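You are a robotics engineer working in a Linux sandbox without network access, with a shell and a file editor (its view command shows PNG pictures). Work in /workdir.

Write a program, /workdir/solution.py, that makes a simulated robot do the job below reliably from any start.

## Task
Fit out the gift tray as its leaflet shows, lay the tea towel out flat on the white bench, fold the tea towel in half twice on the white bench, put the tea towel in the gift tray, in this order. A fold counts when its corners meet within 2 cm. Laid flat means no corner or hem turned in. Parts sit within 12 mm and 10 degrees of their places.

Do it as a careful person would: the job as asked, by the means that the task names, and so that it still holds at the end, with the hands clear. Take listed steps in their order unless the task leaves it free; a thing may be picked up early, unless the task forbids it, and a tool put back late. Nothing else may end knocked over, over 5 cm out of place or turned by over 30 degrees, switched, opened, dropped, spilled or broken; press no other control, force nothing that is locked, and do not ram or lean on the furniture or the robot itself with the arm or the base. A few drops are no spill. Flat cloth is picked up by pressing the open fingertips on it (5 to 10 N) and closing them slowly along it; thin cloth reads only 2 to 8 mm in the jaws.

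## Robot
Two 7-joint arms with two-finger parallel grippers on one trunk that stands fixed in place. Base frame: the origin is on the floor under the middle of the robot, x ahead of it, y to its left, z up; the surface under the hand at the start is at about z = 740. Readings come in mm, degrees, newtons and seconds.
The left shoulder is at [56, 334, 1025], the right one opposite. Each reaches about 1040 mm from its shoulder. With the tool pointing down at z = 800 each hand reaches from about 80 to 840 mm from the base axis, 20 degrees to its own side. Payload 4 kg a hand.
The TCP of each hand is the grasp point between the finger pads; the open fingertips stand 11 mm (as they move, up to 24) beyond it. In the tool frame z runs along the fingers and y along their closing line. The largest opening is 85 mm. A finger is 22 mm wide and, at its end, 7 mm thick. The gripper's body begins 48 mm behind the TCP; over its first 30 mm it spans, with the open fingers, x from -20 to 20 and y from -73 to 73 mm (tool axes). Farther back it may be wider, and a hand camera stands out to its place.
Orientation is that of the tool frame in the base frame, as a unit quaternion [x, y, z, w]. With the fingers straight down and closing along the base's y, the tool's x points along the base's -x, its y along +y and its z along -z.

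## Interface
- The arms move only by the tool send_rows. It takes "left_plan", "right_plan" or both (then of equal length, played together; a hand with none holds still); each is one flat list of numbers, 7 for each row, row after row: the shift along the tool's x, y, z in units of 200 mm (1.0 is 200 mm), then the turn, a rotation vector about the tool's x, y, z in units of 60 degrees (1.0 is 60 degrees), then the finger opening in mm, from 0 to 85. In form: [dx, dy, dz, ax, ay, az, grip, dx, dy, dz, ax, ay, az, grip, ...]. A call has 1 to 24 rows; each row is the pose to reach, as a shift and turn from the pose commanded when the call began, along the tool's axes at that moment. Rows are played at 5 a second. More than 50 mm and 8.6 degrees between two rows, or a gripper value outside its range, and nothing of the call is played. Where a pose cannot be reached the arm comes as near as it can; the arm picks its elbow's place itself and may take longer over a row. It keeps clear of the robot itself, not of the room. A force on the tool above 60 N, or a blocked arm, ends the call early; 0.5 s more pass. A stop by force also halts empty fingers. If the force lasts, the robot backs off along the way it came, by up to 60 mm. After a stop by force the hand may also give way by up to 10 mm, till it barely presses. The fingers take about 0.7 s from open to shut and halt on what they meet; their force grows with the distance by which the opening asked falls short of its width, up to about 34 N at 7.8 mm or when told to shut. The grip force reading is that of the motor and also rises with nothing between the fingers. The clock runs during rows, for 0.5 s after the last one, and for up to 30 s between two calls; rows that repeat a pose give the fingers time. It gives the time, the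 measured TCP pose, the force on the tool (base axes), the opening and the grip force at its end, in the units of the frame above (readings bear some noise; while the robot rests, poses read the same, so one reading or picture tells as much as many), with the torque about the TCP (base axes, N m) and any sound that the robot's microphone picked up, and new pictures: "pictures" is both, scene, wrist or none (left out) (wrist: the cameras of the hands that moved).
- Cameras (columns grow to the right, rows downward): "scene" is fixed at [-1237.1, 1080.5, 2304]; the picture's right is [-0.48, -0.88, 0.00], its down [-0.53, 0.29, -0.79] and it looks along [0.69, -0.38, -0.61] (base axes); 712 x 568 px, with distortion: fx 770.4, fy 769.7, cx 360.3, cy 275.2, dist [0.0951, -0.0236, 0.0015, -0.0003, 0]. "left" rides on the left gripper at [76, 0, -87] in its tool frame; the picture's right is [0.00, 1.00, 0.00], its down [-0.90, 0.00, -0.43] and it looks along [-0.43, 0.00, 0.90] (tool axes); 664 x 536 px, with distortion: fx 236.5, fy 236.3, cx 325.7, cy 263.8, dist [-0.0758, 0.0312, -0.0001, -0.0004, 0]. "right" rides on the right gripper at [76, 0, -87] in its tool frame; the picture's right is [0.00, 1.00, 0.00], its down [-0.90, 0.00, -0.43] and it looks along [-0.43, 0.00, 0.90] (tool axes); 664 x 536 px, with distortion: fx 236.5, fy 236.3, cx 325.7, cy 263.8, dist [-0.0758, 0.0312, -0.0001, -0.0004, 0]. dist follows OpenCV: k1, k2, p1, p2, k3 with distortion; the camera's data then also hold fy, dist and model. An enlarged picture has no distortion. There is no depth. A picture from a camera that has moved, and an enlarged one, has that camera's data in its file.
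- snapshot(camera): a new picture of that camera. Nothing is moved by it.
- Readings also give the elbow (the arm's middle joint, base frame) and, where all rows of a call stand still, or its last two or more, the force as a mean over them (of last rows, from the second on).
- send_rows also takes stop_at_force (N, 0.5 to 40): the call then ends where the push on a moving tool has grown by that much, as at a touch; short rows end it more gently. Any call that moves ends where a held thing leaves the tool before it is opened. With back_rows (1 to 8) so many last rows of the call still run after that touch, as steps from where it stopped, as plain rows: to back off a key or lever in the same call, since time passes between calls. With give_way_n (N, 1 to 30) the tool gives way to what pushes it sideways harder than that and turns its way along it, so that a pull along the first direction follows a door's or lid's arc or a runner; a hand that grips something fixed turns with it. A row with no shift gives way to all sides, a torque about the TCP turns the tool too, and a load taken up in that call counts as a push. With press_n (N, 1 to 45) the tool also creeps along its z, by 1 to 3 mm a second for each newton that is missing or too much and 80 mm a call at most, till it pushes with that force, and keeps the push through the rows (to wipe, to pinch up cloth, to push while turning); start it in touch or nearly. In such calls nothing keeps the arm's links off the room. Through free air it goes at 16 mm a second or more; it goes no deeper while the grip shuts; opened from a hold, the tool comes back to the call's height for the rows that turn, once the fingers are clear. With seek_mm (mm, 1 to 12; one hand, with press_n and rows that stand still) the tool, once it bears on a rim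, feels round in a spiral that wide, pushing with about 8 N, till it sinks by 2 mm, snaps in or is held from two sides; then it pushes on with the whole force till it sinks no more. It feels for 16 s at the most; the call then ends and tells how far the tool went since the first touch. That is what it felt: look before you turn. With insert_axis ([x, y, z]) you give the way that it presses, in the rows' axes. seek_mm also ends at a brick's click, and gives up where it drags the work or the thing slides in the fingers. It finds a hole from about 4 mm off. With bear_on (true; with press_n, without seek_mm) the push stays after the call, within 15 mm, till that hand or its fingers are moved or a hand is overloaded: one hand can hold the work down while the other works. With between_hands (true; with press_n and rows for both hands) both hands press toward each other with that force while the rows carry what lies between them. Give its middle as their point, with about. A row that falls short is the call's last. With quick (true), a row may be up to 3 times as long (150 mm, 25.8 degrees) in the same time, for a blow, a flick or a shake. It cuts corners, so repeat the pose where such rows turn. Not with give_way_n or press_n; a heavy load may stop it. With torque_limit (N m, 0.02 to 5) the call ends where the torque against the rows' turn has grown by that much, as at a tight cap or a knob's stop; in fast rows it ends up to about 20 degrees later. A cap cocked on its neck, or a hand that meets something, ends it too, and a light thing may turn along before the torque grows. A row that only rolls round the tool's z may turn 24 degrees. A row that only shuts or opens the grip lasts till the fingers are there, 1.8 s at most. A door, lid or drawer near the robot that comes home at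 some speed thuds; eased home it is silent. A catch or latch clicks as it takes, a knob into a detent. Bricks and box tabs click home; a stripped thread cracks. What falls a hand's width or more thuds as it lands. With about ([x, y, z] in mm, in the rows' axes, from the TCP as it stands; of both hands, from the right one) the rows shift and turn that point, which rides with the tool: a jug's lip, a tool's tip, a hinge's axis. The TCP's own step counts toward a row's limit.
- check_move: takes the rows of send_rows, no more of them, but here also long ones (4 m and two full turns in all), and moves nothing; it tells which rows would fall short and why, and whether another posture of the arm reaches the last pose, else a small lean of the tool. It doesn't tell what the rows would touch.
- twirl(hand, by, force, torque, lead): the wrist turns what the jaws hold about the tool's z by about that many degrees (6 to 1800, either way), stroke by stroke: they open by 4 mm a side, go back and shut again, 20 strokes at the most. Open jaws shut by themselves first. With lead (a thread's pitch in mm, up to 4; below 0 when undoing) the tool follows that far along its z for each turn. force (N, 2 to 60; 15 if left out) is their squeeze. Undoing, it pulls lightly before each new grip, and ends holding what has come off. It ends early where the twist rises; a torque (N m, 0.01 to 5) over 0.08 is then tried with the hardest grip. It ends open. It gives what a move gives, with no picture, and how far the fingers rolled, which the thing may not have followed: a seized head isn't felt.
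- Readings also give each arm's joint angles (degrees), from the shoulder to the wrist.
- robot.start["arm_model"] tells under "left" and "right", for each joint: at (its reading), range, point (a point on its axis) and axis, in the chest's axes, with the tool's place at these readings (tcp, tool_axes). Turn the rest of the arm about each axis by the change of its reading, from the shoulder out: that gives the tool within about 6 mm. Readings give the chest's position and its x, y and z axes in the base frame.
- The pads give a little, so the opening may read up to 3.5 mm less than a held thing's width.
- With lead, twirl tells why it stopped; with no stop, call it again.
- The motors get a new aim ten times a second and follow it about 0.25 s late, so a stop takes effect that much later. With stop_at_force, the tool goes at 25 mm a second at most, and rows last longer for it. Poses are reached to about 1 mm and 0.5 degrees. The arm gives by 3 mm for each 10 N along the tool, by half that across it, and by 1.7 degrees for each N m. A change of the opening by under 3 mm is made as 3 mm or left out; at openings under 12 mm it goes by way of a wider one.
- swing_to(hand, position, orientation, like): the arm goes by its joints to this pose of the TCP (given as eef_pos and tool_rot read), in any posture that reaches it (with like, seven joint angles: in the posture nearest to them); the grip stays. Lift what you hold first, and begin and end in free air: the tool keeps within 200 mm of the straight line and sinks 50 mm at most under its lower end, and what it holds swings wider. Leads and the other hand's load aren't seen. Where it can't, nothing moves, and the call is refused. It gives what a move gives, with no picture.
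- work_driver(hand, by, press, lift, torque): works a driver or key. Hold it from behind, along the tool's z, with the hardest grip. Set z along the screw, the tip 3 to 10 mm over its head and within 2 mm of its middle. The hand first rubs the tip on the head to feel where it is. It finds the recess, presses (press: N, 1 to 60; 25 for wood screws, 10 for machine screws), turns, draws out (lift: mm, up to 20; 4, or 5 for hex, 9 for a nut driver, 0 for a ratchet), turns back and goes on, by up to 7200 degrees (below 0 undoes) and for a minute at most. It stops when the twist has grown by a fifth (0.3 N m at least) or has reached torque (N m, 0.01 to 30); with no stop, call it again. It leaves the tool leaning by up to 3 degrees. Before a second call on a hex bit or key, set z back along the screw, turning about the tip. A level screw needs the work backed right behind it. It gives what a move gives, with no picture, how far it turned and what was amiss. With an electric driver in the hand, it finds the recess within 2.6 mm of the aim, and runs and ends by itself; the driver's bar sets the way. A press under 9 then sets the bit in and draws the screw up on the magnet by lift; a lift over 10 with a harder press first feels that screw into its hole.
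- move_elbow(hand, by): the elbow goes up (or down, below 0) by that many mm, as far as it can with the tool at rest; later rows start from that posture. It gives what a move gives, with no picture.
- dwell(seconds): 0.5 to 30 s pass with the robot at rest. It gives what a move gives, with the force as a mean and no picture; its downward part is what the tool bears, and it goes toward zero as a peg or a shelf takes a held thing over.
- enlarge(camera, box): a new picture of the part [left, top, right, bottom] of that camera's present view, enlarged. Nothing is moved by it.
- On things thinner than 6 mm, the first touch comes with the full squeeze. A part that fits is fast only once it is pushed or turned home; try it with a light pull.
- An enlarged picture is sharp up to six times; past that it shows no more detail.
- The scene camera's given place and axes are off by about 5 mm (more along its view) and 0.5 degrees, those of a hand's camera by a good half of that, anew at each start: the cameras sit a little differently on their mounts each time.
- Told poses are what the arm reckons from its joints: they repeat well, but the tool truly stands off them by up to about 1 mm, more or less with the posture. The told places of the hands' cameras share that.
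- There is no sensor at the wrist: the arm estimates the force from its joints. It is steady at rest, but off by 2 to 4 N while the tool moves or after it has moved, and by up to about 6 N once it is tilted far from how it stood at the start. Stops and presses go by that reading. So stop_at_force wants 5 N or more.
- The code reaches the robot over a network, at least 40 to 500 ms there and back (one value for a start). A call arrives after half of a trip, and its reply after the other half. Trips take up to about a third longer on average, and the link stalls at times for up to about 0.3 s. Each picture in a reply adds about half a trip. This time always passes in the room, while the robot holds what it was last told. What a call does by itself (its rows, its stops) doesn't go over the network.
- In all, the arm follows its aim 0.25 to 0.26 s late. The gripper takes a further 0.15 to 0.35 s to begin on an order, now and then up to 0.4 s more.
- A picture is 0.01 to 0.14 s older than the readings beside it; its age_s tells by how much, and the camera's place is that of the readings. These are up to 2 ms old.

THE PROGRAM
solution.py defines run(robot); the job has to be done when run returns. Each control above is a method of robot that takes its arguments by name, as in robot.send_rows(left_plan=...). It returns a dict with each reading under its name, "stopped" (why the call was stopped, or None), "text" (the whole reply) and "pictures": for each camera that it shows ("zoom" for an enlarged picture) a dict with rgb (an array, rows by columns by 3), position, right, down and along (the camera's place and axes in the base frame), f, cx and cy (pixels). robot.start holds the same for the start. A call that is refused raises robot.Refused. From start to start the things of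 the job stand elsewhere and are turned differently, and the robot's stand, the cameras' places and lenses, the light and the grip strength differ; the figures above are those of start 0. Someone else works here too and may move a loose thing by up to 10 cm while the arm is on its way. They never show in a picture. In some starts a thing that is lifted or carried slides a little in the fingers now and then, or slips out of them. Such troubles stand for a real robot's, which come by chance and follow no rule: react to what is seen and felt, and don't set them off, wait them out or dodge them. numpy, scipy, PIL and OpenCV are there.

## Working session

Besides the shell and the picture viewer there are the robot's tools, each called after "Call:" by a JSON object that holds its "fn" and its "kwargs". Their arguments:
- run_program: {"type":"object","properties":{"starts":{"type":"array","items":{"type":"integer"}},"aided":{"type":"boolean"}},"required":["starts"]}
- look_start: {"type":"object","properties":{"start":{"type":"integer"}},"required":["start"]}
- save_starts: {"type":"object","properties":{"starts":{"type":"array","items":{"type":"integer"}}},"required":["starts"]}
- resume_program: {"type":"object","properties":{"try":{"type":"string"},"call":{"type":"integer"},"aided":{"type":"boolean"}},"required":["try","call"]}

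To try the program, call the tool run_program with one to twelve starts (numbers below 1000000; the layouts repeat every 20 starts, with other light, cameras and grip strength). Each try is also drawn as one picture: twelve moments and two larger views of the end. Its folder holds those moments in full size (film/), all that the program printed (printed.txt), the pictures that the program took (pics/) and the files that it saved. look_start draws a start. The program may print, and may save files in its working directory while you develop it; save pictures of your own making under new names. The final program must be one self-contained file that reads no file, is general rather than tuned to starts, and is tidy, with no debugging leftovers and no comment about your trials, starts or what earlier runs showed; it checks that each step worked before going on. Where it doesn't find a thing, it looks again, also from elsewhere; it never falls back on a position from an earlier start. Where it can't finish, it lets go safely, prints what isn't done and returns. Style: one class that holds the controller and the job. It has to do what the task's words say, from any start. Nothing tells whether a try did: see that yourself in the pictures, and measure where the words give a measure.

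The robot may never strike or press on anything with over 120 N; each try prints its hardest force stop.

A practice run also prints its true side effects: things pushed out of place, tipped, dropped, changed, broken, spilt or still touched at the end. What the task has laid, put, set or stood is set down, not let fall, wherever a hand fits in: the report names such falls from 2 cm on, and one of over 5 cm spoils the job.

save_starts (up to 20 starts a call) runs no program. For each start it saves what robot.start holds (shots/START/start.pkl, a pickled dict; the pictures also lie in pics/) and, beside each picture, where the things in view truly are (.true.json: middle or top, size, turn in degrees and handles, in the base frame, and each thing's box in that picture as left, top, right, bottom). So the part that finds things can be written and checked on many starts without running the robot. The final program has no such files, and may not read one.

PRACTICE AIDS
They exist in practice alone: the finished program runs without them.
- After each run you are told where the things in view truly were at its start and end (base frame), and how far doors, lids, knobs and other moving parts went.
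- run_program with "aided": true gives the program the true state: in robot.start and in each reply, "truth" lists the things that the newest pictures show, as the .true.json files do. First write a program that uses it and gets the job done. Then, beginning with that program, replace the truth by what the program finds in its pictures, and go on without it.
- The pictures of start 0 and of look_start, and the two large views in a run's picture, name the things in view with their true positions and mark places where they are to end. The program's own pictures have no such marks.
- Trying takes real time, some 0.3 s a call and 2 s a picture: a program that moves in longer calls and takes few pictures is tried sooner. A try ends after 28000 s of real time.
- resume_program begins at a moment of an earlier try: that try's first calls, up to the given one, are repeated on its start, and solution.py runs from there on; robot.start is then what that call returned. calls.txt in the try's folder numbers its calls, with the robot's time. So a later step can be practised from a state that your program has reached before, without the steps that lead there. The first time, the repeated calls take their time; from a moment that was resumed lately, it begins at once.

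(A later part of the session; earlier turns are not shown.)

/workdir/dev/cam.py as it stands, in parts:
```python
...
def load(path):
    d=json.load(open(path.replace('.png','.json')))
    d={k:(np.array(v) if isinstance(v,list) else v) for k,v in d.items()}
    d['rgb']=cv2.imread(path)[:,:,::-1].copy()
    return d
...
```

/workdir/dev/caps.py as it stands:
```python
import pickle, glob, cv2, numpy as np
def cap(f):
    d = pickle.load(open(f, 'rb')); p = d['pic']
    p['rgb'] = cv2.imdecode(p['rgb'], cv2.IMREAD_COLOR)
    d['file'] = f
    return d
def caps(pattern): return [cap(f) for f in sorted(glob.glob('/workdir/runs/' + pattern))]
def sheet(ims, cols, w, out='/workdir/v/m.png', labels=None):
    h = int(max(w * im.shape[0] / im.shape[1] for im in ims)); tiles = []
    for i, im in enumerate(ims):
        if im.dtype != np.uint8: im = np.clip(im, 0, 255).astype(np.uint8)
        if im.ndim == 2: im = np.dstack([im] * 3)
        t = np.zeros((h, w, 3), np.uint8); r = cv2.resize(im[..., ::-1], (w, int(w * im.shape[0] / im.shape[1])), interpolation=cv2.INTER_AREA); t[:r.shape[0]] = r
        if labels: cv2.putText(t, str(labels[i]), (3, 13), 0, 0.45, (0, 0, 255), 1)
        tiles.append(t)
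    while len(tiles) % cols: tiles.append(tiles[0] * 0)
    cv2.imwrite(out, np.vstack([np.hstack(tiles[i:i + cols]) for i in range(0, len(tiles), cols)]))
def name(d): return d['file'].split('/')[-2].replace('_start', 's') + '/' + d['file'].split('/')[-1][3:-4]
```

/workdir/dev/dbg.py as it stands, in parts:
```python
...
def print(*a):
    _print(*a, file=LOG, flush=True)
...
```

```bash
cd /workdir/dev; cat base.py; for f in e7 e8 e9 e10 e11 e20 e21; do echo "------ $f"; cat $f.py; done
```

```text
import time, pickle, json
import cv2
import numpy as np
from scipy.spatial.transform import Rotation as Rot
np.set_printoptions(precision=1, suppress=True, linewidth=200)
UP = np.array([0, 0, 1.0])
def V(*a): return np.array(a, float)
def unit(v):
    v = np.asarray(v, float); return v / max(np.linalg.norm(v), 1e-9)
def down(yaw=0.0, lean=0.0, roll=0.0):
    """Tool pointing down, turned by yaw about the vertical; lean tips the fingers forward (away from the camera side)."""
    return (Rot.from_euler('z', yaw, degrees=True) * Rot.from_euler('y', 180 - lean, degrees=True)* Rot.from_euler('x', roll, degrees=True)).as_matrix()

class Base:
    def __init__(self, robot):
        self.robot = robot
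        self.p, self.R, self.grip = {}, {}, {}
        self.note(robot.start)
        for h in ('left', 'right'):
            self.grip[h] = min(85.0, robot.start[h + '_grip_width']) * (robot.start[h + '_grip_width'] > 12)
        self.n = 0
    def note(self, r):
        self.last = r
        if 'truth' in r: self.truth = r['truth']
        if 'left_eef_pos' in r:
            self.state = r
            for h in ('left', 'right'):
                self.p[h] = np.array(r[h + '_eef_pos'], float)
                self.R[h] = Rot.from_quat(r[h + '_tool_rot']).as_matrix()
        return r
    def thing(self, name):
        c = [t for t in self.truth if t['name'] == name and 'centre' in t]
        return c[0] if c else None
    def play(self, paths, **kw):
        """paths: hand -> list of (p, R, grip)."""
        n = max(len(v) for v in paths.values())
        r = None
        for i in range(0, n, 24):
            plans = {}
            for h, path in paths.items():
                path = list(path) + [path[-1]] * (n - len(path))
                rows = []
                for p, R, g in path[i:i + 24]:
                    rows += list(self.R[h].T @ (p - self.p[h]) / 200) + list(Rot.from_matrix(self.R[h].T @ R).as_rotvec(degrees=True) / 60) + [float(np.clip(g, 0, 85))]
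                    self.grip[h] = g
                plans[h + '_plan'] = [float(x) for x in rows]
            r = self.note(self.robot.send_rows(pictures='none', **plans, **kw))
            if r['stopped']:
                print('  stopped:', r['stopped'][:80]); break
            if i + 24 < n and any(np.linalg.norm(self.p[h] - path[min(i + 23, len(path) - 1)][0]) > 9 for h, path in paths.items()):
                print('  fell short'); break
        return r
    def move(self, goals, step=40.0, turn=7.0, hold=0, **kw):
        """goals: hand -> list of waypoints (p, R, grip), None keeps; same count per hand."""
        paths = {h: [] for h in goals}
        cur = {h: (self.p[h], self.R[h], self.grip[h]) for h in goals}
        for k in range(max(len(v) for v in goals.values())):
            nxt = {}
            for h, w in goals.items():
                w = w[min(k, len(w) - 1)]
                w = tuple(w) + (None,) * (3 - len(w))
                nxt[h] = tuple(c if x is None else (np.asarray(x, float)) for c, x in zip(cur[h], w))
            n = 1
            for h in goals:
                rv = Rot.from_matrix(cur[h][1].T @ nxt[h][1]).magnitude() * 57.3
                n = max(n, int(np.ceil(np.linalg.norm(nxt[h][0] - cur[h][0]) / step)), int(np.ceil(rv / turn)))
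            for h in goals:
                rv = Rot.from_matrix(cur[h][1].T @ nxt[h][1]).as_rotvec()
                for i in range(1, n + 1):
                    s = i / n
                    paths[h].append((cur[h][0] + s * (nxt[h][0] - cur[h][0]), cur[h][1] @ Rot.from_rotvec(s * rv).as_matrix(), float(nxt[h][2])))
            cur = nxt
        for h in goals: paths[h] += [paths[h][-1]] * hold
        r = self.play(paths, **kw)
        for h in goals:
            e = np.linalg.norm(self.p[h] - cur[h][0])
            if e > 5 and not kw: print('  short', h, round(e, 1), self.p[h], cur[h][0], r['text'].split('t: ')[0][:300])
        return r
    def go(self, h, p=None, R=None, g=None, **kw):
        return self.move({h: [(p, R, g)]}, **kw)
    def snap(self, cam):
        r = self.note(self.robot.snapshot(camera=cam))
        return r['pictures'][cam]
    def zoom(self, cam, box):
        r = self.note(self.robot.enlarge(camera=cam, box=[int(b) for b in box]))
        return r['pictures']['zoom']
    def show(self, tag, h):
        s = self.state
        print(tag, 't', s['t'], h, self.p[h], 'F', s[h + '_wrist_force'], 'w', s[h + '_grip_width'], 'gf', s[h + '_grasp_force'], 'q', s[h + '_joint angles'], 'real', round(time.time() - T0))
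    def towel(self):
        t = self.thing('tea towel')
        if t: print('   towel', np.array(t['own_corners'],int).tolist(), t['lies_open'], 'top', t['top_z'])
        return t
T0 = time.time()
SH = {'left': V(60, 330, 1025), 'right': V(60, -330, 1025)}
def fits(h, p, R):
    w = p - 310 * R[:, 2] - SH[h]
    d = np.linalg.norm(w)
    if not 262 < d < 712: return False
    a = (421 ** 2 - 314 ** 2 + d * d) / (2 * d)
    u = w / d
    e = a * u + np.sqrt(max(421 ** 2 - a * a, 0)) * unit(UP - u[2] * u)
    return unit(w - e) @ R[:, 2] > np.cos(np.radians(108))
def at(h, tip, yaw, lean0=0.0):
    """Pose that puts the fingertips at tip, leaning as little off lean0 as reach allows."""
    for dl in sorted(range(-80, 81, 2), key=abs):
        R = down(yaw, lean0 + dl)
        p = tip - 23.5 * R[:, 2]
        if fits(h, p, R): return p, R
    print('no reach', h, tip, yaw)
    R = down(yaw, lean0)
    return tip - 23.5 * R[:, 2], R
LOG = open('log.txt', 'w')
_print = print
def print(*a):
    _print(*a, file=LOG, flush=True)
YAW = {'left': 90, 'right': -90}
class Exp(Base):
    def tip(self, h): return self.p[h] + 23.5 * self.R[h][:, 2]
    def show(self, tag, h):
        s = self.state
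        print(tag, 't', s['t'], h[0], self.tip(h).round(), 'F', s[h + '_wrist_force'], 'w', s[h + '_grip_width'], 'gf', s[h + '_grasp_force'])
    def pinch(self, spots, opening=30, steps=3, press=7, z=740):
        up = {}
        for h, (xy, yaw) in spots.items():
            p, R = at(h, V(xy[0], xy[1], z + 8), yaw)
            p = p + UP * 11 * abs(R[2, 0])
            up[h] = [(p + UP * 90, R, opening), (p, R, opening)]
        self.move(up)
        r = self.play({h: [(self.p[h], self.R[h], opening)] * 4 + [(self.p[h], self.R[h], g) for g in np.linspace(opening, 0, steps + 1)[1:]] + [(self.p[h], self.R[h], 0)] for h in spots}, press_n=press)
        for h in spots: self.show('pinched', h)
    def top(self, x, y, z=1130, h='left', box=None):
        self.go(h, *at(h, V(x, y, z - 24), 0, 0), 85)
        return self.zoom(h, box or [140, 20, 520, 310])
    def carry(self, ways, yaw=None, **kw):
        yaw = yaw or YAW
        return self.move({h: [at(h, V(*w), yaw[h]) for w in ws] for h, ws in ways.items()}, **kw)
    def corners(self):
        c = np.array(self.towel()['own_corners'])
        print('     d01 d12 d23 d30 d02 d13', [int(np.linalg.norm(c[i] - c[j])) for i, j in ((0, 1), (1, 2), (2, 3), (3, 0), (0, 2), (1, 3))])
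        return c
    def release(self, hands, g=30):
        self.move({h: [(None, None, g), (self.p[h] + UP * 15,), (self.p[h] + UP * 110,)] for h in hands})
def pose(tip, yaw, lean=0, roll=0):
    R = down(yaw, lean, roll); return V(*tip) - 23.5 * R[:, 2], R
class Exp2(Exp):
    def pinch2(self, spots, opening=46, press=7, z=740):
        up = {}
        for h, (xy, yaw, lean) in spots.items():
            p, R = pose((xy[0], xy[1], z + 2), yaw, lean)
            p = p + UP * 11 * abs(R[2, 0]) - 6 * R[:, 2]
            up[h] = [(p + UP * 70, R, opening), (p, R, opening)]
        self.move(up)
        self.play({h: [(self.p[h], self.R[h], opening)] * 4 + [(self.p[h], self.R[h], g) for g in np.linspace(opening, 0, 4)[1:]] + [(self.p[h], self.R[h], 0)] for h in spots}, press_n=press)
        for h in spots: self.show('pinched', h); print('    ', self.state[h + '_joint angles'], self.state[h + '_elbow'])
    def wipe(self, spots, press=6):
        """spots: hand -> (from, to, yaw, lean, roll)."""
        self.move({h: [pose((*s[0], 820), *s[2:]) + (0,), pose((*s[0], 750), *s[2:])] for h, s in spots.items()})
        n = int(max(np.linalg.norm(s[1] - s[0]) for s in spots.values()) / 12) + 2
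        rows = {h: [(self.p[h], self.R[h], 0)] * 4 + [(self.p[h] + V(*(s[1] - s[0]) * k, 0), self.R[h], 0) for k in np.linspace(0, 1, n)[1:]] for h, s in spots.items()}
        self.play(rows, press_n=press)
        for h in spots: self.show('wiped', h)
        self.move({h: [(self.p[h] + UP * 70,)] for h in spots})
def reach(g):
    """How far the fingertips stand beyond the TCP at opening g."""
    return np.interp(g, [0, 20, 40, 60, 85], [23.5, 22.8, 21, 17.7, 11])
def lowtip(xyz, yaw, roll, g):
    """Pose with the outer edge of the lower fingertip at xyz."""
    R = down(yaw, 0, roll)
    s = -np.sign(R[2, 1])
    return V(*xyz) - reach(g) * R[:, 2] - s * (g / 2 + 7) * R[:, 1], R, g
------ e7
class Job(Exp):
    def both(self, way, yl, yr, **k): return self.carry({'right': [(x, yr, z) for x, z in way], 'left': [(x, yl, z) for x, z in way]}, **k)
    def view(self):
        self.carry({'right': [(400, 0, 950)], 'left': [(400, 420, 1080)]})
        self.zoom('left', [170, 0, 490, 290]); return self.corners()
    def run(self):
        X, Y = 185, 155
        yl, yr = 583, 188
        self.pinch({'right': (V(430, yr), -90), 'left': (V(430, yl), 90)}, 46, 3)
        self.both([(400, 790), (385, 840)], yl + 3, yr - 2, step=20, hold=2)
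        self.snap('scene'); self.corners()
        self.both([(385, 820), (345, 775), (315, 746)], yl + 3, yr - 2, step=15)
        self.snap('scene'); self.corners()
        self.release(self.p, 30)
        c = self.view()
        far = c[np.argsort(c[:, 0])[2:]]; far = far[np.argsort(far[:, 1])]
        spots = {'right': far[0, :2] + V(-11, 16), 'left': far[1, :2] + V(-11, -16)}
        self.move({h: [at(h, V(*s, 830), YAW[h]) + (0,), at(h, V(*s, 748), YAW[h])] for h, s in spots.items()})
        ends = {'right': V(515, 168 + 14), 'left': V(515, 608 - 14)}
        rows = {h: [(self.p[h], self.R[h], 0)] * 4 + [(self.p[h] + V(*(ends[h] - spots[h]) * s, 0), self.R[h], 0) for s in np.linspace(0, 1, 11)[1:]] for h in spots}
        self.play(rows, press_n=6)
        self.show('wiped', 'left'); self.show('wiped', 'right')
        self.move({h: [(self.p[h] + UP * 110,)] for h in self.p})
        self.view()
def run(robot):
    Job(robot).run()
------ e8
class Job(Exp):
    def both(self, way, yl, yr, **k): return self.carry({'right': [(x, yr, z) for x, z in way], 'left': [(x, yl, z) for x, z in way]}, **k)
    def view(self):
        self.carry({'right': [(400, 0, 950)], 'left': [(400, 420, 1080)]})
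        self.zoom('left', [170, 0, 490, 290]); return self.corners()
    def wipe(self, spots, ends, press=6):
        self.move({h: [at(h, V(*s, 830), YAW[h]) + (0,), at(h, V(*s, 748), YAW[h])] for h, s in spots.items()})
        n = int(max(np.linalg.norm(ends[h] - spots[h]) for h in spots) / 12) + 2
        rows = {h: [(self.p[h], self.R[h], 0)] * 4 + [(self.p[h] + V(*(ends[h] - spots[h]) * s, 0), self.R[h], 0) for s in np.linspace(0, 1, n)[1:]] for h in spots}
        self.play(rows, press_n=press)
        for h in spots: self.show('wiped', h)
        self.move({h: [(self.p[h] + UP * 110,)] for h in spots})
    def run(self):
        X, Y = 185, 155
        self.show('start', 'left'); self.show('start', 'right')
        d = np.linalg.norm(self.tip('left') - self.tip('right')) / 2
        yl, yr = Y + 238 + d, Y + 238 - d
        self.both([(X + 330, 1070)], yl, yr, step=30, hold=3)
        self.snap('scene'); self.corners()
        self.both([(X + 320, 1035), (X + 250, 1000), (X + 10, 790), (X - 35, 765)], yl, yr, step=25)
        self.show('end', 'left'); self.show('end', 'right')
        self.snap('scene'); self.corners()
        self.release(self.p, 40)
        c = self.view()
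        far = c[np.argsort(c[:, 0])[2:]]; far = far[np.argsort(far[:, 1])]
        spots = {'right': far[0, :2] + V(-13, 16), 'left': far[1, :2] + V(-13, -16)}
        self.wipe(spots, {h: V(X + 320, s[1]) for h, s in spots.items()})
        self.view()
def run(robot):
    Job(robot).run()
------ e9
def pose(tip, yaw, lean=0, roll=0):
    R = down(yaw, lean, roll); return V(*tip) - 23.5 * R[:, 2], R
class Job(Exp):
    def both(self, way, yl, yr, **k): return self.carry({'right': [(x, yr, z) for x, z in way], 'left': [(x, yl, z) for x, z in way]}, **k)
    def view(self, y=400):
        self.carry({'right': [(400, 0, 950)], 'left': [(400, y, 1080)]})
        self.zoom('left', [170, 0, 490, 290]); return self.corners()
    def run(self):
        c = np.array([[519.0, 607.0], [517.0, 175.0], [205.0, 182.0], [205.0, 609.0]])
        l = (c[0] + c[3]) / 2 + V(0, -20); r = (c[1] + c[2]) / 2 + V(0, 20)
        self.pinch({'right': (r, -90), 'left': (l, 90)}, 46, 3)
        x = 361; yl, yr = l[1], r[1]
        self.both([(x, 920)], yl, yr, step=20, hold=2)
        self.snap('scene'); self.corners()
        self.both([(x - 30, 895), (x + 10, 870), (x + 110, 770), (x + 135, 752)], yl, yr, step=20)
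        self.snap('scene'); self.corners()
        self.move({h: [(None, None, 16), (self.p[h] + V(15, 0, 12),), (self.p[h] + V(20, 0, 110),)] for h in self.p})
        c = self.view()
        m = c[:, :2].mean(0) + V(75, 0)
        self.go('left', *at('left', V(m[0], m[1], 950), 180))
        self.pinch({'left': (m, 180)}, 46, 3)
        self.carry({'left': [(m[0], m[1], 985)]}, {'left': 180}, step=20, hold=2)
        self.snap('scene'); self.corners()
        self.carry({'left': [(m[0], m[1] - 60, 960), (m[0], m[1] - 20, 935), (m[0], m[1] + 150, 775), (m[0], m[1] + 175, 754)]}, {'left': 180}, step=20)
        self.snap('scene'); self.corners()
        h = 'left'
        self.move({h: [(None, None, 18), (self.p[h] + V(0, 15, 12),), (self.p[h] + V(0, 20, 110),)]})
        self.view(450)
def run(robot):
    Job(robot).run()
------ e10
def pose(tip, yaw, lean=0, roll=0):
    R = down(yaw, lean, roll); return V(*tip) - 23.5 * R[:, 2], R
class Job(Exp):
    def view(self, y=400):
        self.carry({'left': [(400, y, 1080)]})
        self.zoom('left', [200, 20, 460, 250]); return self.corners()
    def run(self):
        h = 'left'
        m = V(408, 393)
        self.pinch({h: (m, 180)}, 46, 3)
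        def way(pts, **k): self.move({h: [pose((m[0], m[1] + dy, 740 + z), 180, 0, r) for dy, z, r in pts]}, step=20, **k)
        way([(50, 185, 0), (30, 215, 0)])
        self.zoom('scene', [240, 180, 440, 360]); self.corners()
        way([(10, 235, 0)])
        self.zoom('scene', [240, 180, 440, 360]); self.corners()
        way([(-40, 200, 0), (-90, 160, 0), (-150, 90, 0), (-185, 25, 0), (-187, 14, 0)])
        self.corners()
        self.move({h: [(None, None, 18), (self.p[h] + V(0, -12, 15),), (self.p[h] + V(0, -15, 110),)]})
        self.view(330)
def run(robot):
    Job(robot).run()
------ e11
class Job(Exp2):
    def view(self, y=400, yaw=90):
        self.move({'right': [pose((400, -50, 950), -90)], 'left': [pose((400, y, 1080), yaw)]})
        self.zoom('left', [200, 20, 460, 250]); return self.corners()
    def run(self):
        self.go('left', *pose((500, 330, 950), 10))
        self.go('right', *pose((260, 230, 900), 0))
        self.wipe({'right': (V(232, 290), V(232, 250), 0), 'left': (V(492, 290), V(492, 250), 0)})
        self.snap('scene'); c = self.corners()
        mn, mf = c[3, 1] - 214, c[0, 1] - 216
        self.pinch2({'right': ((c[3, 0] + 19, mn), 0, 0), 'left': ((c[0, 0] - 19, mf), 0, 0)})
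        m = mn
        def way(pts, **k):
            self.move({'right': [pose((c[3, 0] + 18, m + dy, 740 + z), 0, 0, r) for dy, z, r in pts], 'left': [pose((c[0, 0] - 18, m + dy, 740 + z), 0, 0, 0) for dy, z, r in pts]}, step=25, **k)
        way([(0, 60, -10), (50, 245, -25)], hold=2)
        self.snap('scene'); self.corners()
        way([(10, 200, -20), (-140, 60, -5), (-165, 12, 0)])
        self.corners()
        self.move({h: [(None, None, 18), (self.p[h] + V(0, -10, 15),), (self.p[h] + V(0, -12, 110),)] for h in self.p})
        self.view(380)
def run(robot):
    Job(robot).run()
------ e20
class Job(Exp2):
    def run(self):
        self.go('left', *pose((400, 300, 950), 180), 46); self.move({'left': [pose((380, 380, 900), 270)], 'right': [pose((380, 150, 900), -90)]})
        yl, yr, m = 355, 190, 361
        self.pinch2({'right': ((m, yr), -90, 0), 'left': ((m, yl), 270, 0)})
        d = (yl - yr) / 2 + 1.5; cy = (yl + yr) / 2
        def pair(x, y, z, a, r=0):
            u = V(-np.sin(np.radians(a)), np.cos(np.radians(a)), 0) * d
            return {'left': pose(V(x, y, 740 + z) + u, 270 + a, 0, r), 'right': pose(V(x, y, 740 + z) - u, -90 + a, 0, r)}
        def run(pts, **k): self.move({h: [pair(*p)[h] for p in pts] for h in self.p}, step=25, **k)
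        tx, ty = 381, 20; Y = ty + 135
        run([(m, cy, 190, 0)], hold=1)
        run([(m + (tx - m) * s, cy + (Y + 100 - cy) * s, 190, -90 * s) for s in np.linspace(0, 1, 7)[1:]] + [(tx, Y + 380, 160, -90, 45)], hold=1)
        self.zoom('scene', [230, 190, 400, 340]); self.corners()
        run([(tx, Y + 260, 115, -90, 45), (tx, Y + 180, 55, -90, 45), (tx, Y + 130, 12, -90, 45)], hold=1)
        self.zoom('scene', [250, 170, 420, 320]); self.corners()
        self.move({h: [(self.p[h] + UP * 8, None, 20), (self.p[h] + UP * 8 - 30 * self.R[h][:, 2],), (self.p[h] + V(0, -30, 110),)] for h in self.p})
        self.zoom('left', [200, 100, 460, 330]); self.corners(); print(self.towel()['corners'])
def run(robot):
    Job(robot).run()
------ e21
class Job(Exp2):
    def run(self):
        tx, ty = 381, 20; G = 46; cx = 378; ye = 267; r = 50; d = 82; Y = ty + 135
        S = {'left': 1, 'right': -1}
        def low(y, z, g): return {h: lowtip((cx + S[h] * d, y, z), 180 * S[h], r, g) for h in S}
        def pair(x, y, z, r): return {h: pose((x + S[h] * (d + 1), y, 740 + z), 180 * S[h], 0, r) for h in S}
        def run(ps, **k): self.move({h: [p[h] for p in ps] for h in S}, **k)
        run([low(ye - 12, 790, G)], hold=1)
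        run([low(ye - 12, 741, G)], step=15, hold=1)
        for h in S: self.show('down', h)
        run([low(ye + 35, 740.5, G)], step=10, hold=1)
        self.zoom('left', [226, 170, 426, 330]); self.corners()
        self.play({h: [low(ye + 35, 741, g)[h] for g in (36, 26, 16, 0, 0)] for h in S})
        for h in S: self.show('shut', h)
        self.zoom('left', [226, 170, 426, 330]); self.corners()
        run([pair(cx, ye + 60, 70, 35), pair(cx, ye + 60, 205, 10)], step=25, hold=1)
        self.zoom('scene', [270, 160, 440, 310]); self.corners()
        run([pair(tx, Y + 40, 205, 10), pair(tx, ty + 90, 170, 10), pair(tx, ty - 10, 110, 15), pair(tx, ty - 60, 65, 20), pair(tx, ty - 98, 22, 20)], step=25, hold=1)
        self.zoom('left', [226, 170, 426, 330]); self.corners()
        self.move({h: [(self.p[h] + UP * 4, None, 18), (self.p[h] + UP * 4 - 25 * self.R[h][:, 2],), (self.p[h] + V(0, -15, 110),)] for h in self.p})
        self.move({'left': [pose((400, 300, 1050), 180)], 'right': [pose((320, -12, 1050), -180)]})
        self.zoom('right', [200, 50, 460, 310]); self.corners()
def run(robot):
    Job(robot).run()
```

```bash
cd /workdir/dev; cat t3.py; echo ------; cat t4.py; echo; ls ../runs; nproc; free -g; cat ../shots/3/pics/000_scene.true.json | head -120
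```

```text
from caps import *
exec(open('p/0head.py').read())
np.set_printoptions(precision=1,suppress=True,linewidth=250)
N={'pink':'pink notelet box','blue':'blue seal box','yellow':'yellow peg box'}
def ang(a): return round((a+90)%180-90,1)
for s in (0,1,2,4,5,7,9,10,12,15,16,18):
    ov=caps(f'035_start{s}/cap*parts*'); w=bench_colour(ov[0]['pic']); fix=np.zeros(6)
    tx,ty=ov[0]['truth']['gift tray']['centre'][:2]; out=[]
    if s in (0,1,5,12,18):
        fix,c,a,n=calibrate([dict(x['pic'],white=w) for x in caps(f'035_start{s}/cap*tray*')],vec(tx+9,ty-8),2)
        for tag in ('divover','boxover','done'):
            e=caps(f'035_start{s}/cap*{tag}*')[0]; f=fit_rim(corrected(dict(e['pic'],white=w),fix),c,a,False)
            out.append('%s %s %.1f %s'%(tag,f[0]-e['truth']['gift tray']['centre'][:2],f[1],np.bincount(f[2][:,2].astype(int),minlength=4)))
        print('  cal',c-(tx,ty),round(a,1),n,*out); out=[]
    for o,d,(col,n) in zip(ov[1:],caps(f'035_start{s}/cap*_box.pkl'),N.items()):
        t=d['truth'][n]; q=corrected(dict(o['pic'],white=w),fix)
        c,ctr,a=spot_box(q,col,raster((tx+40,ty+680),(260,250),3),787)
        q=corrected(dict(d['pic'],white=w),fix)
        c2,ctr2,a2=spot_box(q,col,raster(ctr,100,2),787); m,ax,good=fit_lid(q,ctr2,a2,(BOXES[col][0],50),787)
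        out.append('%.2f|%.2f %s a%s t%d/%d %.1f'%(c,c2,m-21*ax[:,2]-t['centre'],ang(bearing(ax[:,0])-t['yaw']-90),np.degrees(np.arccos(ax[2,2])),t['tilt'],good))
    print(s,' || '.join(out))
------
from caps import *; from vis import *
ims=[];lab=[]
for s in (0,2,4,5,7,12,16,18):
    w=whiten(caps(f'035_start{s}/cap*parts*')[0]['pic'])
    d=caps(f'035_start{s}/cap*heap*')[0]; q=dict(d['pic'],white=w); tx,ty=d['truth']['gift tray']['centre'][:2]
    P=raster((tx+70,ty+355),(230,240),1.5)[::-1,::-1]; T=tints(q,P,745); T=cv2.GaussianBlur(T,(5,5),0)
    uv=project(q,lift(P,745)).astype(np.float32); im=cv2.remap(q['rgb'],uv[...,0],uv[...,1],1)
    for c in d['truth']['tea towel']['own_corners']:
        cv2.circle(im,(int((P[0,0,1]-c[1])/1.5),int((P[0,0,0]-c[0])/1.5)),4,(255,0,0))
    ims+= [im,np.nan_to_num(T[...,0])*1500+50]; lab+=[s,s]
sheet(ims,6,270,labels=lab)

002_start3
003_start3
004_start0
004_start1
004_start13
004_start17
005_start0
005_start11
005_start17
005_start3
006_start3
007_start3
008_start3
009_start3
010_start3
011_start3
012_start3
013_start3
014_start3
015_start3
016_start3
017_start3
018_start3
019_start3
020_start3
021_start3
022_start3
023_start3
024_start3
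025_start3
026_start3
027_start3
028_start3
029_start3
030_start3
031_start3
032_start3
033_start3
034_start3
035_start0
035_start1
035_start10
035_start12
035_start15
035_start16
035_start18
035_start2
035_start4
035_start5
035_start7
035_start9
2
               total        used        free      shared  buff/cache   available
Mem:               3           0           3           0           0           3
Swap:              0           0           0
{"time_s": 0.0, "things": [{"name": "purple card divider", "centre": [390.0, 653.0, 767.0], "size": [3.0, 263.0, 42.0], "yaw": -90.0, "tilt": 0, "foot_top_z": [746.0, 788.0], "box": [227, 328, 341, 428]}, {"name": "pink notelet box", "centre": [252.0, 717.0, 767.0], "size": [50.0, 110.0, 42.0], "yaw": -72.0, "tilt": 0, "foot_top_z": [746.0, 788.0], "box": [275, 420, 355, 488]}, {"name": "blue seal box", "centre": [549.0, 777.0, 766.0], "size": [50.0, 75.0, 42.0], "yaw": 9.0, "tilt": 8, "foot_top_z": [740.0, 792.0], "box": [134, 343, 194, 402]}, {"name": "yellow peg box", "centre": [455.0, 711.0, 767.0], "size": [50.0, 65.0, 42.0], "yaw": -50.0, "tilt": 0, "foot_top_z": [746.0, 788.0], "box": [207, 358, 254, 397]}, {"name": "tea towel", "centre": [476.0, 426.0, 760.0], "corners": [[356.0, 417.0, 741.0], [482.0, 323.0, 749.0], [596.0, 336.0, 776.0], [513.0, 546.0, 756.0]], "top_z": 807.0, "own_corners": [[461.0, 511.0, 741.0], [356.0, 417.0, 741.0], [591.0, 390.0, 754.0], [513.0, 546.0, 756.0]], "lies_open": 0.27, "box": [278, 218, 387, 326]}, {"name": "white bench", "top": [580.0, 330.0, 740.0], "size": [1690.0, 790.0], "yaw": -90.0}, {"name": "gift tray", "top": [380.0, -12.0, 744.0], "size": [200.0, 264.0], "yaw": -90.0}, {"name": "gift tray", "centre": [380.0, 20.0, 755.0], "size": [270.0, 270.0, 30.0], "yaw": -90.0, "tilt":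 0, "foot_top_z": [740.0, 770.0], "box": [402, 142, 557, 264]}, {"name": "gift set leaflet", "centre": [683.0, 383.0, 873.0], "size": [420.0, 193.0, 265.0], "yaw": -98.0, "tilt": 0, "foot_top_z": [740.0, 1005.0], "box": [142, 78, 378, 302]}, {"name": "gift parts board", "centre": [390.0, 698.0, 748.0], "size": [140.0, 320.0, 16.0], "yaw": -90.0, "tilt": 0, "foot_top_z": [740.0, 756.0], "box": [178, 326, 364, 496]}]}
```

View /workdir/start0/pics/000_scene.png

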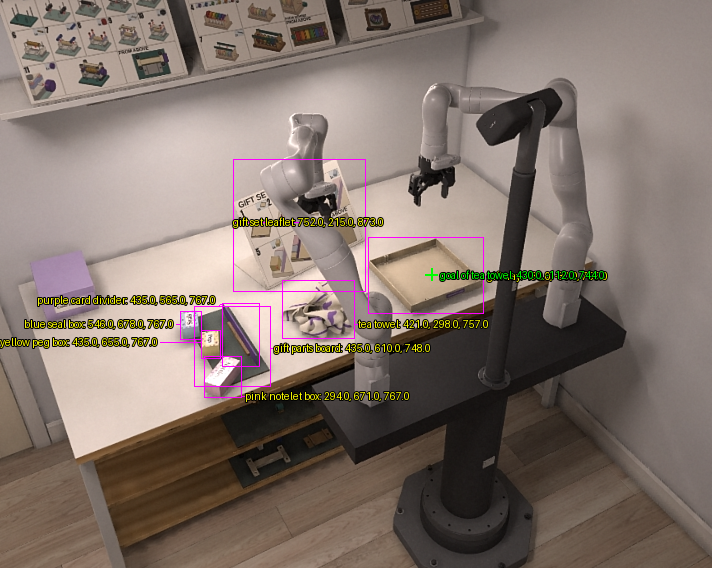

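```bash
cd /workdir; ls runs/035_start7 | grep -v cap; cat runs/035_start7/log.txt | cut -c1-170 | head -70; python3 - <<'E'
import pickle,numpy as np
for s in range(20):
    d=pickle.load(open(f'shots/{s}/start.pkl','rb'))
    print(s,np.round(d['left_eef_pos']),np.round(d['right_eef_pos']),d['left_tool_rot'],d['right_tool_rot'])
E
```

```text
calls.txt
film
film.png
log.txt
pics
printed.txt
solution.py
   #1 short right [ 396. -262. 1049.] for [ 300. -370. 1074.] [-12.2, 6.9, -26.3, 99.5, 3.1, 74.5, 112.6] 
   #1 short left [ 496.  309. 1058.] for [ 480.  276. 1113.] [45.0, 60.5, 118.9, 84.6, -59.5, 117.4, -175.3] 
#1 a t 2.4 l [ 496.6  308.9 1035. ] F [-0.6, -0.7, 1.4] w 85.1 gf 0.1
#2 b t 3.5 l [ 496.6  308.9 1034.7] F [-0.6, -1.0, 0.7] w 85.1 gf 0.0
#3 c t 4.7 l [ 496.6  308.9 1034.6] F [-0.5, -1.0, 0.5] w 85.1 gf 0.0
   #4 short left [ 496.  308. 1058.] for [ 404.   60. 1113.] [45.0, 60.5, 118.8, 84.6, -59.4, 117.5, -175.7] 
   #6 short left [ 493.  306. 1056.] for [380. -89. 988.] [45.5, 60.7, 119.0, 85.3, -59.3, 117.3, -175.5] 
   #8 short left [ 493.  306. 1057.] for [ 339. -130.  988.] [45.9, 60.6, 119.2, 85.8, -59.3, 117.1, -175.4] 
   #10 short left [ 388. -142.  991.] for [ 380. -171.  988.] [85.3, 57.9, 86.4, 62.1, -59.5, 101.5, -120.4] 
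     purple card divider ([385.0, 515.0, 767.0], -90.0, 0)
     purple card divider ([385.0, 515.0, 767.0], -90.0, 0)
#22 grip t 35.7 l [385.1 515.3 770.2] F [-1.2, -0.9, 1.0] w 3.1 gf 23.2
#23 over t 40.8 l [379.3 -60.2 799.3] F [-0.9, -1.3, 0.3] w 3.1 gf 23.2
     purple card divider ([379.0, -60.0, 796.0], -90.0, 0)
     gift tray ([380.0, -130.0, 755.0], -90.0, 0)
#25 pressed t 43.6 l [378.9 -59.5 791. ] F [0.1, -1.0, 1.9] w 3.1 gf 22.6
#26 wiggled t 46.5 l [379.8 -61.2 775.2] F [0.9, 0.8, 0.3] w 3.1 gf 23.3
#27 wiggled t 49.5 l [379.1 -59.9 768.1] F [-0.8, -0.8, 6.7] w 3.1 gf 23.4
#28 home t 51.2 l [379.3 -59.8 768.1] F [-0.3, -1.3, 8.8] w 3.1 gf 23.2
     pink notelet box ([257.0, 634.0, 767.0], 38.0, 6)
     pink notelet box ([257.0, 634.0, 767.0], 38.0, 6)
     pink notelet box ([257.0, 634.0, 767.0], 38.0, 6)
#38 grip t 72.1 l [257.1 634.5 770.4] F [0.2, -0.7, -0.2] w 50.1 gf 15.6
   #39 stopped: stopped in row 5 (left hand): the held thing left the tool; the commanded pose is now the measured one
   #39 short left [281. 553. 873.] for [455. -26. 848.] [-32.7, 16.4, 15.8, 125.5, -7.1, 39.0, 99.2] 
#39 over t 74.0 l [281.1 553.  849.7] F [-0.1, -0.8, -0.3] w 44.0 gf 0.0
     pink notelet box ([270.0, 635.0, 767.0], 33.0, 5)
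     blue seal box ([543.0, 641.0, 766.0], 116.0, 7)
     blue seal box ([543.0, 641.0, 766.0], 116.0, 7)
     blue seal box ([543.0, 641.0, 766.0], 116.0, 7)
#50 grip t 92.7 l [542.9 641.3 770.8] F [-0.5, -1.3, 3.4] w 50.4 gf 16.2
#51 over t 98.0 l [360.4 -26.9 824. ] F [-1.6, -0.6, 1.5] w 50.4 gf 16.2
     blue seal box ([360.0, -28.0, 820.0], 90.0, 8)
#53 down t 101.4 l [360.5 -25.4 783.3] F [0.6, -1.4, 0.5] w 50.4 gf 16.3
     yellow peg box ([397.0, 592.0, 767.0], -90.0, 0)
     yellow peg box ([397.0, 592.0, 767.0], -90.0, 0)
     yellow peg box ([397.0, 592.0, 767.0], -90.0, 0)
#63 grip t 121.0 l [396.7 591.  770. ] F [-0.5, -1.1, 1.5] w 49.3 gf 13.0
   #64 stopped: stopped in row 18 (left hand): the held thing left the tool; the commanded pose is now the measured one
   #64 short left [284. -24. 872.] for [286. -26. 848.] [79.7, 29.2, 31.4, 107.4, -19.6, 48.9, -38.3] 
#64 over t 125.4 l [284.3 -23.6 849. ] F [-0.3, 0.1, 0.0] w 44.0 gf 0.1
     yellow peg box ([298.0, 52.0, 761.0], -90.0, 0)
     purple card divider ([379.0, -60.0, 765.0], -90.0, 0)
     pink notelet box ([270.0, 635.0, 767.0], 33.0, 5)
     blue seal box ([359.0, -24.0, 765.0], 91.0, 0)
     yellow peg box ([298.0, 52.0, 761.0], -90.0, 0)
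     gift tray ([379.0, -131.0, 755.0], -90.0, 0)
0 [ 450.  306. 1059.] [ 373.  -47. 1087.] [0.0, 1.0, 0.0, 0.0] [0.0, 1.0, 0.0, 0.0]
1 [ 481.  253. 1050.] [ 528. -128. 1001.] [-0.001, 1.0, 0.0, 0.0] [-0.001, 1.0, 0.001, 0.0]
2 [ 222.  640. 1062.] [ 3.760e+02 -1.000e+00  1.064e+03] [0.0, 1.0, 0.0, 0.0] [0.0, 1.0, 0.0, 0.0]
3 [ 452.  413. 1046.] [ 376.   18. 1033.] [0.0, 1.0, 0.0, 0.001] [0.0, 1.0, 0.0, 0.0]
4 [ 501.  378. 1050.] [ 523. -144. 1029.] [-0.001, 1.0, 0.0, 0.0] [-0.002, 1.0, 0.001, 0.0]
5 [542. 315. 996.] [ 450.  -94. 1056.] [0.0, 1.0, 0.0, 0.0] [0.0, 1.0, 0.0, 0.0]
6 [ 454.  299. 1078.] [ 453.  -76. 1056.] [-0.001, 1.0, 0.0, 0.0] [0.0, 1.0, 0.0, 0.0]
7 [520. 350. 990.] [ 532. -111. 1015.] [0.0, 1.0, 0.0, 0.0] [0.0, 1.0, 0.0, 0.0]
8 [563. 350. 981.] [ 534. -107. 1026.] [0.001, 1.0, 0.0, 0.0] [0.001, 1.0, 0.0, 0.001]
9 [ 450.  428. 1090.] [ 376.  -21. 1080.] [0.0, 1.0, 0.0, 0.0] [-0.001, 1.0, 0.001, 0.0]
10 [ 286.  748. 1044.] [ 535.  -92. 1010.] [0.0, 1.0, 0.0, 0.0] [0.0, 1.0, 0.0, 0.001]
11 [ 501.  343. 1087.] [ 530. -118. 1014.] [-0.001, 1.0, 0.0, 0.0] [-0.001, 1.0, 0.0, 0.0]
12 [ 491.  234. 1030.] [ 432. -158. 1070.] [0.0, 1.0, 0.0, 0.0] [0.0, 1.0, 0.0, 0.0]
13 [483. 248. 999.] [ 523. -146.  994.] [0.0, 1.0, 0.0, 0.0] [-0.004, 1.0, 0.001, -0.001]
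14 [ 454.  298. 1065.] [ 449.  -94. 1083.] [-0.001, 1.0, 0.0, 0.0] [-0.002, 1.0, -0.001, 0.0]
15 [273. 756. 992.] [ 374.  -35. 1028.] [0.0, 1.0, 0.0, 0.0] [0.0, 1.0, 0.0, 0.001]
16 [ 507.  526. 1010.] [538. -78. 986.] [0.0, 1.0, 0.0, 0.0] [-0.001, 1.0, 0.0, 0.0]
17 [ 490.  323. 1056.] [ 514. -174. 1032.] [-0.001, 1.0, 0.0, 0.0] [-0.001, 1.0, 0.001, -0.001]
18 [ 453.  301. 1049.] [ 536.  -91. 1023.] [-0.001, 1.0, -0.001, 0.001] [0.0, 1.0, 0.0, 0.002]
19 [ 449.  437. 1042.] [ 375.  -33. 1047.] [0.0, 1.0, 0.0, 0.0] [0.0, 1.0, 0.0, 0.0]
```

```bash
cd /workdir/dev; cat kin.py | head -60; cat e2.py e3.py e4.py e5.py e6.py | cut -c1-200
```

```text
import numpy as np, pickle
from scipy.spatial.transform import Rotation as Rot
from scipy.optimize import least_squares
d=pickle.load(open('/workdir/shots/0/start.pkl','rb'))
def fk(h,q):
    m=d['arm_model'][h]; R=np.eye(3); t=np.zeros(3); pts=[]
    for a,p,q0,qi in zip(m['axis'],m['point'],m['at'],q):
        pts.append(R@np.array(p)+t)
        Ri=Rot.from_rotvec(np.array(a)/np.linalg.norm(a)*np.radians(qi-q0)).as_matrix()
        t=t+R@(np.array(p)-Ri@p); R=R@Ri
    c=np.array(d['chest position'])
    return R@np.array(m['tcp'])+t+c, R@np.array(m['tool_axes']).T, np.array(pts)+c
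if __name__=='__main__':
    np.set_printoptions(precision=2,suppress=True)
    for h in ('left','right'):
        for q in ([0,20,0,90,0,70,0],[0,20,0,90,0,70,90],[30,20,0,90,0,70,90],[0,0,0,2,0,0,0]):
            p,R,pts=fk(h,q); print(h,q,p,'x',R[:,0],'z',R[:,2]); 
        print(pts)
    print(fk('right',[-33.5, 36.1, -91.1, 117.9, 34.0, 21.6, 175.4])[2])
class Job(Base):
    def pinch(self, h, xy, yaw=0, opening=40, lean=0):
        R = down(yaw, lean)
        self.move({h: [(V(xy[0], xy[1], 860), R, opening), (V(xy[0], xy[1], 772), R, opening)]})
        p = self.p[h]
        r = self.play({h: [(p, R, opening)] * 5 + [(p, R, g) for g in np.linspace(opening, 0, 4)[1:]] + [(p, R, 0)]}, press_n=7)
        self.show('pinched', h)
    def top(self, h, x, y):
        self.go(h, V(x + 30, y, 1080), down(0), 85)
        self.zoom(h, [140, 20, 520, 310])
    def run(self):
        t = self.towel()
        tray = np.array(self.thing('gift tray')['centre'])
        c = np.array(t['own_corners'])
        self.pinch('left', np.array(t['centre'][:2]) + V(-30, 0), 0, 60)
        x = tray[0] - 20; y0 = tray[1] + 200
        self.move({'left': [(V(*self.p['left'][:2], 900),), (V(x, y0 + 50, 1180),)]}, hold=3)
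        self.snap('scene'); t = self.towel()
        c = np.array(t['own_corners']); k = int(np.argmin(c[:, 2])); L = 1180 - c[k, 2]
        print('hang', L, k)
        self.move({'left': [(V(x, y0, 740 + L + 5),), (V(x, y0 + L - 30, 790),)]}, step=25)
        self.go('left', g=60); self.show('laid', 'left')
        self.top('left', x, y0 + 200); t = self.towel()
        c = np.array(t['own_corners'])[k]; m = np.array(t['centre'])
        d = unit((m - c)[:2])
        self.pinch('left', c[:2] + 22 * d, 0, 40)
        self.snap('left')
        self.move({'left': [(V(*self.p['left'][:2], 900),), (V(x, y0 + 100, 1230),)]}, hold=3)
        self.show('hang', 'left')
        self.snap('scene'); t = self.towel()
        c = np.array(t['own_corners']); k = int(np.argmin(c[:, 2])); L = self.p['left'][2] - c[k, 2]
        print('hang', L, k)
        self.move({'left': [(V(x, y0 - 10, 740 + L + 5),), (V(x, y0 + L - 40, 790),)]}, step=25)
        self.go('left', g=60); self.show('laid', 'left')
        self.top('left', x, y0 + 200); t = self.towel()
        self.show('end', 'left')
def run(robot):
    Job(robot).run()
class Job(Base):
    def tip(self, h): return self.p[h] + 23.5 * self.R[h][:, 2]
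    def pinch(self, spots, opening=40):
        up, low = {}, {}
        for h, (xy, yaw) in spots.items():
            p, R = at(h, V(xy[0], xy[1], 747), yaw)
            p = p + UP * 11 * abs(R[2, 0])
            up[h] = [(p + UP * 110, R, opening), (p, R, opening)]
        self.move(up)
        r = self.play({h: [(self.p[h], self.R[h], opening)] * 4 + [(self.p[h], self.R[h], g) for g in np.linspace(opening, 0, 4)[1:]] + [(self.p[h], self.R[h], 0)] for h in spots}, press_n=7)
        for h in spots: self.show('pinched', h); print('   lean', np.degrees(np.arccos(-self.R[h][2, 2])).round())
    def top(self, h, x, y, z=1100):
        yaw = 90 if h == 'left' else -90
        self.go(h, *at(h, V(x, y, z - 24), yaw, -10), 85)
        self.snap(h)
    def carry(self, ways, **kw):
        yaw = {'left': 90, 'right': -90}
        return self.move({h: [at(h, V(*w), yaw[h]) for w in ws] for h, ws in ways.items()}, **kw)
    def corners(self): return np.array(self.towel()['own_corners'])
    def run(self):
        tray = np.array(self.thing('gift tray')['centre'])
        X, Y = tray[0] - 195, tray[1] + 135
        c = self.corners(); m = np.array(self.thing('tea towel')['centre'])
        for h, s in (('left', 1), ('right', -1)):
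            p, R = at(h, V(420, s * 330 - 100 * s, 1050), 90 * s)
            r = self.note(self.robot.swing_to(hand=h, position=p.tolist(), orientation=Rot.from_matrix(R).as_quat().tolist(), like=[0, 20, 0, 90, 0, 70, 90]))
            self.show('ready', h)
        k = 3
        for attempt in range(3):
            c = self.corners(); m = np.array(self.thing('tea towel')['centre'])
            self.pinch({'left': (c[k, :2] + 15 * unit((m - c[k])[:2]), 90)})
            t = self.tip('left')
            self.carry({'left': [(t[0], t[1], 900), (X + 170, Y + 60, 1290)]}, hold=3)
            self.show('hang', 'left')
            c = self.corners(); k2 = int(np.argmin(c[:, 2])); L = 1290 - c[k2, 2]
            print('hang', L, k2)
            if L > 450: break
            self.carry({'left': [(X + 170, Y + 50, 745 + L), (X + 170, Y + 50 + L, 760)]}, step=30)
            self.go('left', g=40); self.top('left', X + 170, Y + 200)
            k = k2
        self.carry({'left': [(X + 170, Y + 50, 745 + L), (X + 170, Y + 370, 745 + L - 300)]}, step=30)
        self.top('right', X + 170, Y + 0, 1000)
        c = self.corners()
        self.pinch({'right': (c[k2, :2] + V(0, 22), -90)})
        t = self.tip('right')
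        self.carry({'right': [(t[0], t[1], 900), (X + 60, Y + 20, 1020)], 'left': [(X + 170, Y + 400, 1020), (X + 60, Y + 480, 1100)]}, hold=3)
        self.show('diag', 'left'); self.show('diag', 'right')
        self.snap('scene'); self.corners()
        self.carry({'right': [(X + 300, Y + 30, 770)], 'left': [(X + 300, Y + 490, 850)]}, step=25)
        self.go('right', g=40)
        self.top('right', X + 150, Y + 100, 1050)
        c = self.corners()
        b = {0: 1, 1: 0, 2: 3, 3: 2}[k]
        m = np.array(self.thing('tea towel')['centre'])
        self.pinch({'right': (c[b, :2] + V(22, 0), -90)})
        t = self.tip('right')
        self.carry({'right': [(t[0] + 50, t[1], 900), (X + 300, Y + 50, 1080)], 'left': [(X + 300, Y + 450, 950), (X + 300, Y + 430, 1080)]}, hold=3)
        self.show('edge', 'left'); self.show('edge', 'right')
        self.snap('scene'); self.corners()
        self.carry({'right': [(X + 320, Y + 50, 1030), (X + 40, Y + 50, 755)], 'left': [(X + 320, Y + 430, 1030), (X + 40, Y + 430, 755)]}, step=25)
        self.show('laid', 'left'); self.show('laid', 'right'); self.corners()
        self.move({h: [(None, None, 40), (self.p[h] + UP * 100,)] for h in self.p})
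        self.carry({'right': [(400, -100, 1050)], 'left': [(X + 170, Y + 300, 1000)]})
        self.top('left', X + 170, Y + 260, 1150)
        self.corners()
        self.show('end', 'left')
def run(robot):
    Job(robot).run()
class Job(Exp):
    def run(self):
        X, Y = 185, 155
        self.snap('scene')
        self.carry({'right': [(X + 150, Y + 50, 1080)], 'left': [(X + 150, Y + 425, 1080)]})
        r = self.carry({'right': [(X + 150, Y + 10, 1080)], 'left': [(X + 150, Y + 465, 1080)]}, step=5, stop_at_force=5)
        self.show('taut', 'left'); self.show('taut', 'right'); self.corners()
        d = (self.tip('left')[1] - self.tip('right')[1]) / 2 - 4
        yl, yr = Y + 235 + d, Y + 235 - d
        way = [(X - 20, 1080), (X - 20, 990), (X + 30, 950), (X + 200, 800), (X + 300, 760), (X + 305, 745)]
        self.carry({'right': [(x, yr, z) for x, z in way[:2]], 'left': [(x, yl, z) for x, z in way[:2]]}, step=30)
        self.show('edge', 'left'); self.snap('scene'); self.corners()
        self.carry({'right': [(x, yr, z) for x, z in way[2:]], 'left': [(x, yl, z) for x, z in way[2:]]}, step=25)
        self.show('laid', 'left'); self.snap('scene'); self.corners()
        self.release(self.p)
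        self.carry({'right': [(400, -100, 1050)], 'left': [(X + 170, Y + 300, 1000)]})
        self.top(X + 200, Y + 235)
        c = self.corners()
def run(robot):
    Job(robot).run()
class Job(Exp):
    def lay(self, opening, centre, mode, steps):
        X, Y = 185, 155
        c = self.corners(); near = c[np.argsort(c[:, 0])[:2]]; near = near[np.argsort(near[:, 1])]
        self.pinch({'right': (near[0, :2] + V(centre, 17), -90), 'left': (near[1, :2] + V(centre, -17), 90)}, opening, steps)
        d = (self.tip('left')[1] - self.tip('right')[1]) / 2 + 1
        d = 204
        yl, yr = Y + 238 + d, Y + 238 - d
        def both(way, **k): return self.carry({'right': [(x, yr, z) for x, z in way], 'left': [(x, yl, z) for x, z in way]}, **k)
        both([(X + 60, 800), (X + 150, 1070), (X - 20, 1070), (X - 20, 1010)], step=35)
        self.show('edge', 'left'); self.show('edge', 'right'); c = self.corners()
        end = X + 300 - (20 if mode == 3 else 0)
        both([(X + 30, 970), (X + 200, 810), (end - 5, 765), (end, 758 if mode == 2 else 744)], step=25)
        self.show('laid', 'left'); self.corners()
        hands = list(self.p)
        if mode == 2:
            self.move({h: [(self.p[h] + V(10, 0, 0), None, 24), (self.p[h] + V(15, 0, 5),), (self.p[h] + V(15, 0, 110),)] for h in hands})
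        else:
            rows = {h: [(self.p[h], self.R[h], 0)] * 3 + [(self.p[h] + V(g / 2, 0, 0), self.R[h], g) for g in (opening / 2, opening)] for h in hands}
            if mode == 3:
                for h in hands: rows[h] += [(self.p[h] + V(opening / 2 + s, 0, 0), self.R[h], opening) for s in (5, 10, 15, 20)]
            self.play(rows, press_n=4)
            self.move({h: [(self.p[h] + V(0, 0, 15),), (self.p[h] + V(0, 0, 110),)] for h in hands})
        self.carry({'right': [(400, -20, 1000)], 'left': [(X + 220, Y + 260, 1080)]})
        self.zoom('left', [170, 0, 490, 290])
        print('variant', opening, centre, mode)
    def run(self):
        self.carry({'left': [(405, 415, 1080)]})
        for v in [(30, 3, 2, 1), (30, 3, 1, 2), (20, 17, 3, 2), (24, 0, 2, 1), (24, 12, 3, 1)]:
            self.lay(*v)
        self.corners()
def run(robot):
    Job(robot).run()
class Job(Exp):
    def test(self, x, y, opening, steps, press=7):
        h = 'left'
        print('variant', x, y, opening, steps, press)
        self.pinch({h: (V(x, y), 90)}, opening, steps, press)
        p = self.p[h]
        self.go(h, p + UP * 20); self.show('lifted', h)
        self.zoom(h, [266, 240, 386, 340])
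        self.go(h, p + UP * 2)
        self.play({h: [(self.p[h], self.R[h], 0)] * 2 + [(self.p[h], self.R[h], opening)]}, press_n=5)
        self.move({h: [(self.p[h] + V(0, 0, 25),)]})
        self.zoom(h, [246, 180, 406, 313])
    def run(self):
        def hem(y): return 218 + (y - 167) / 43.6
        self.go('left', *at('left', V(260, 500, 850), 90))
        for y, c, o, s, f in [(585, 3, 30, 3, 7), (500, 10, 30, 3, 7), (420, 19, 24, 1, 7), (340, 19, 24, 3, 7), (260, 14, 16, 2, 7), (190, 15, 30, 1, 7), (230, 150, 20, 2, 7), (380, 150, 30, 1, 7), (
            self.test(hem(y) + c, y, o, s, f)
        self.top(185 + 200, 155 + 235)
def run(robot):
    Job(robot).run()
```

```bash
cd /workdir/dev; python3 - <<'E'
from caps import *
ds=caps('035_start0/cap*over*')+caps('035_start12/cap*over*')+caps('035_start5/cap*over*')
sheet([d['pic']['rgb'][:420,100:560] for d in ds],4,400,labels=[name(d) for d in ds])
E
```

```text
(no output)
```

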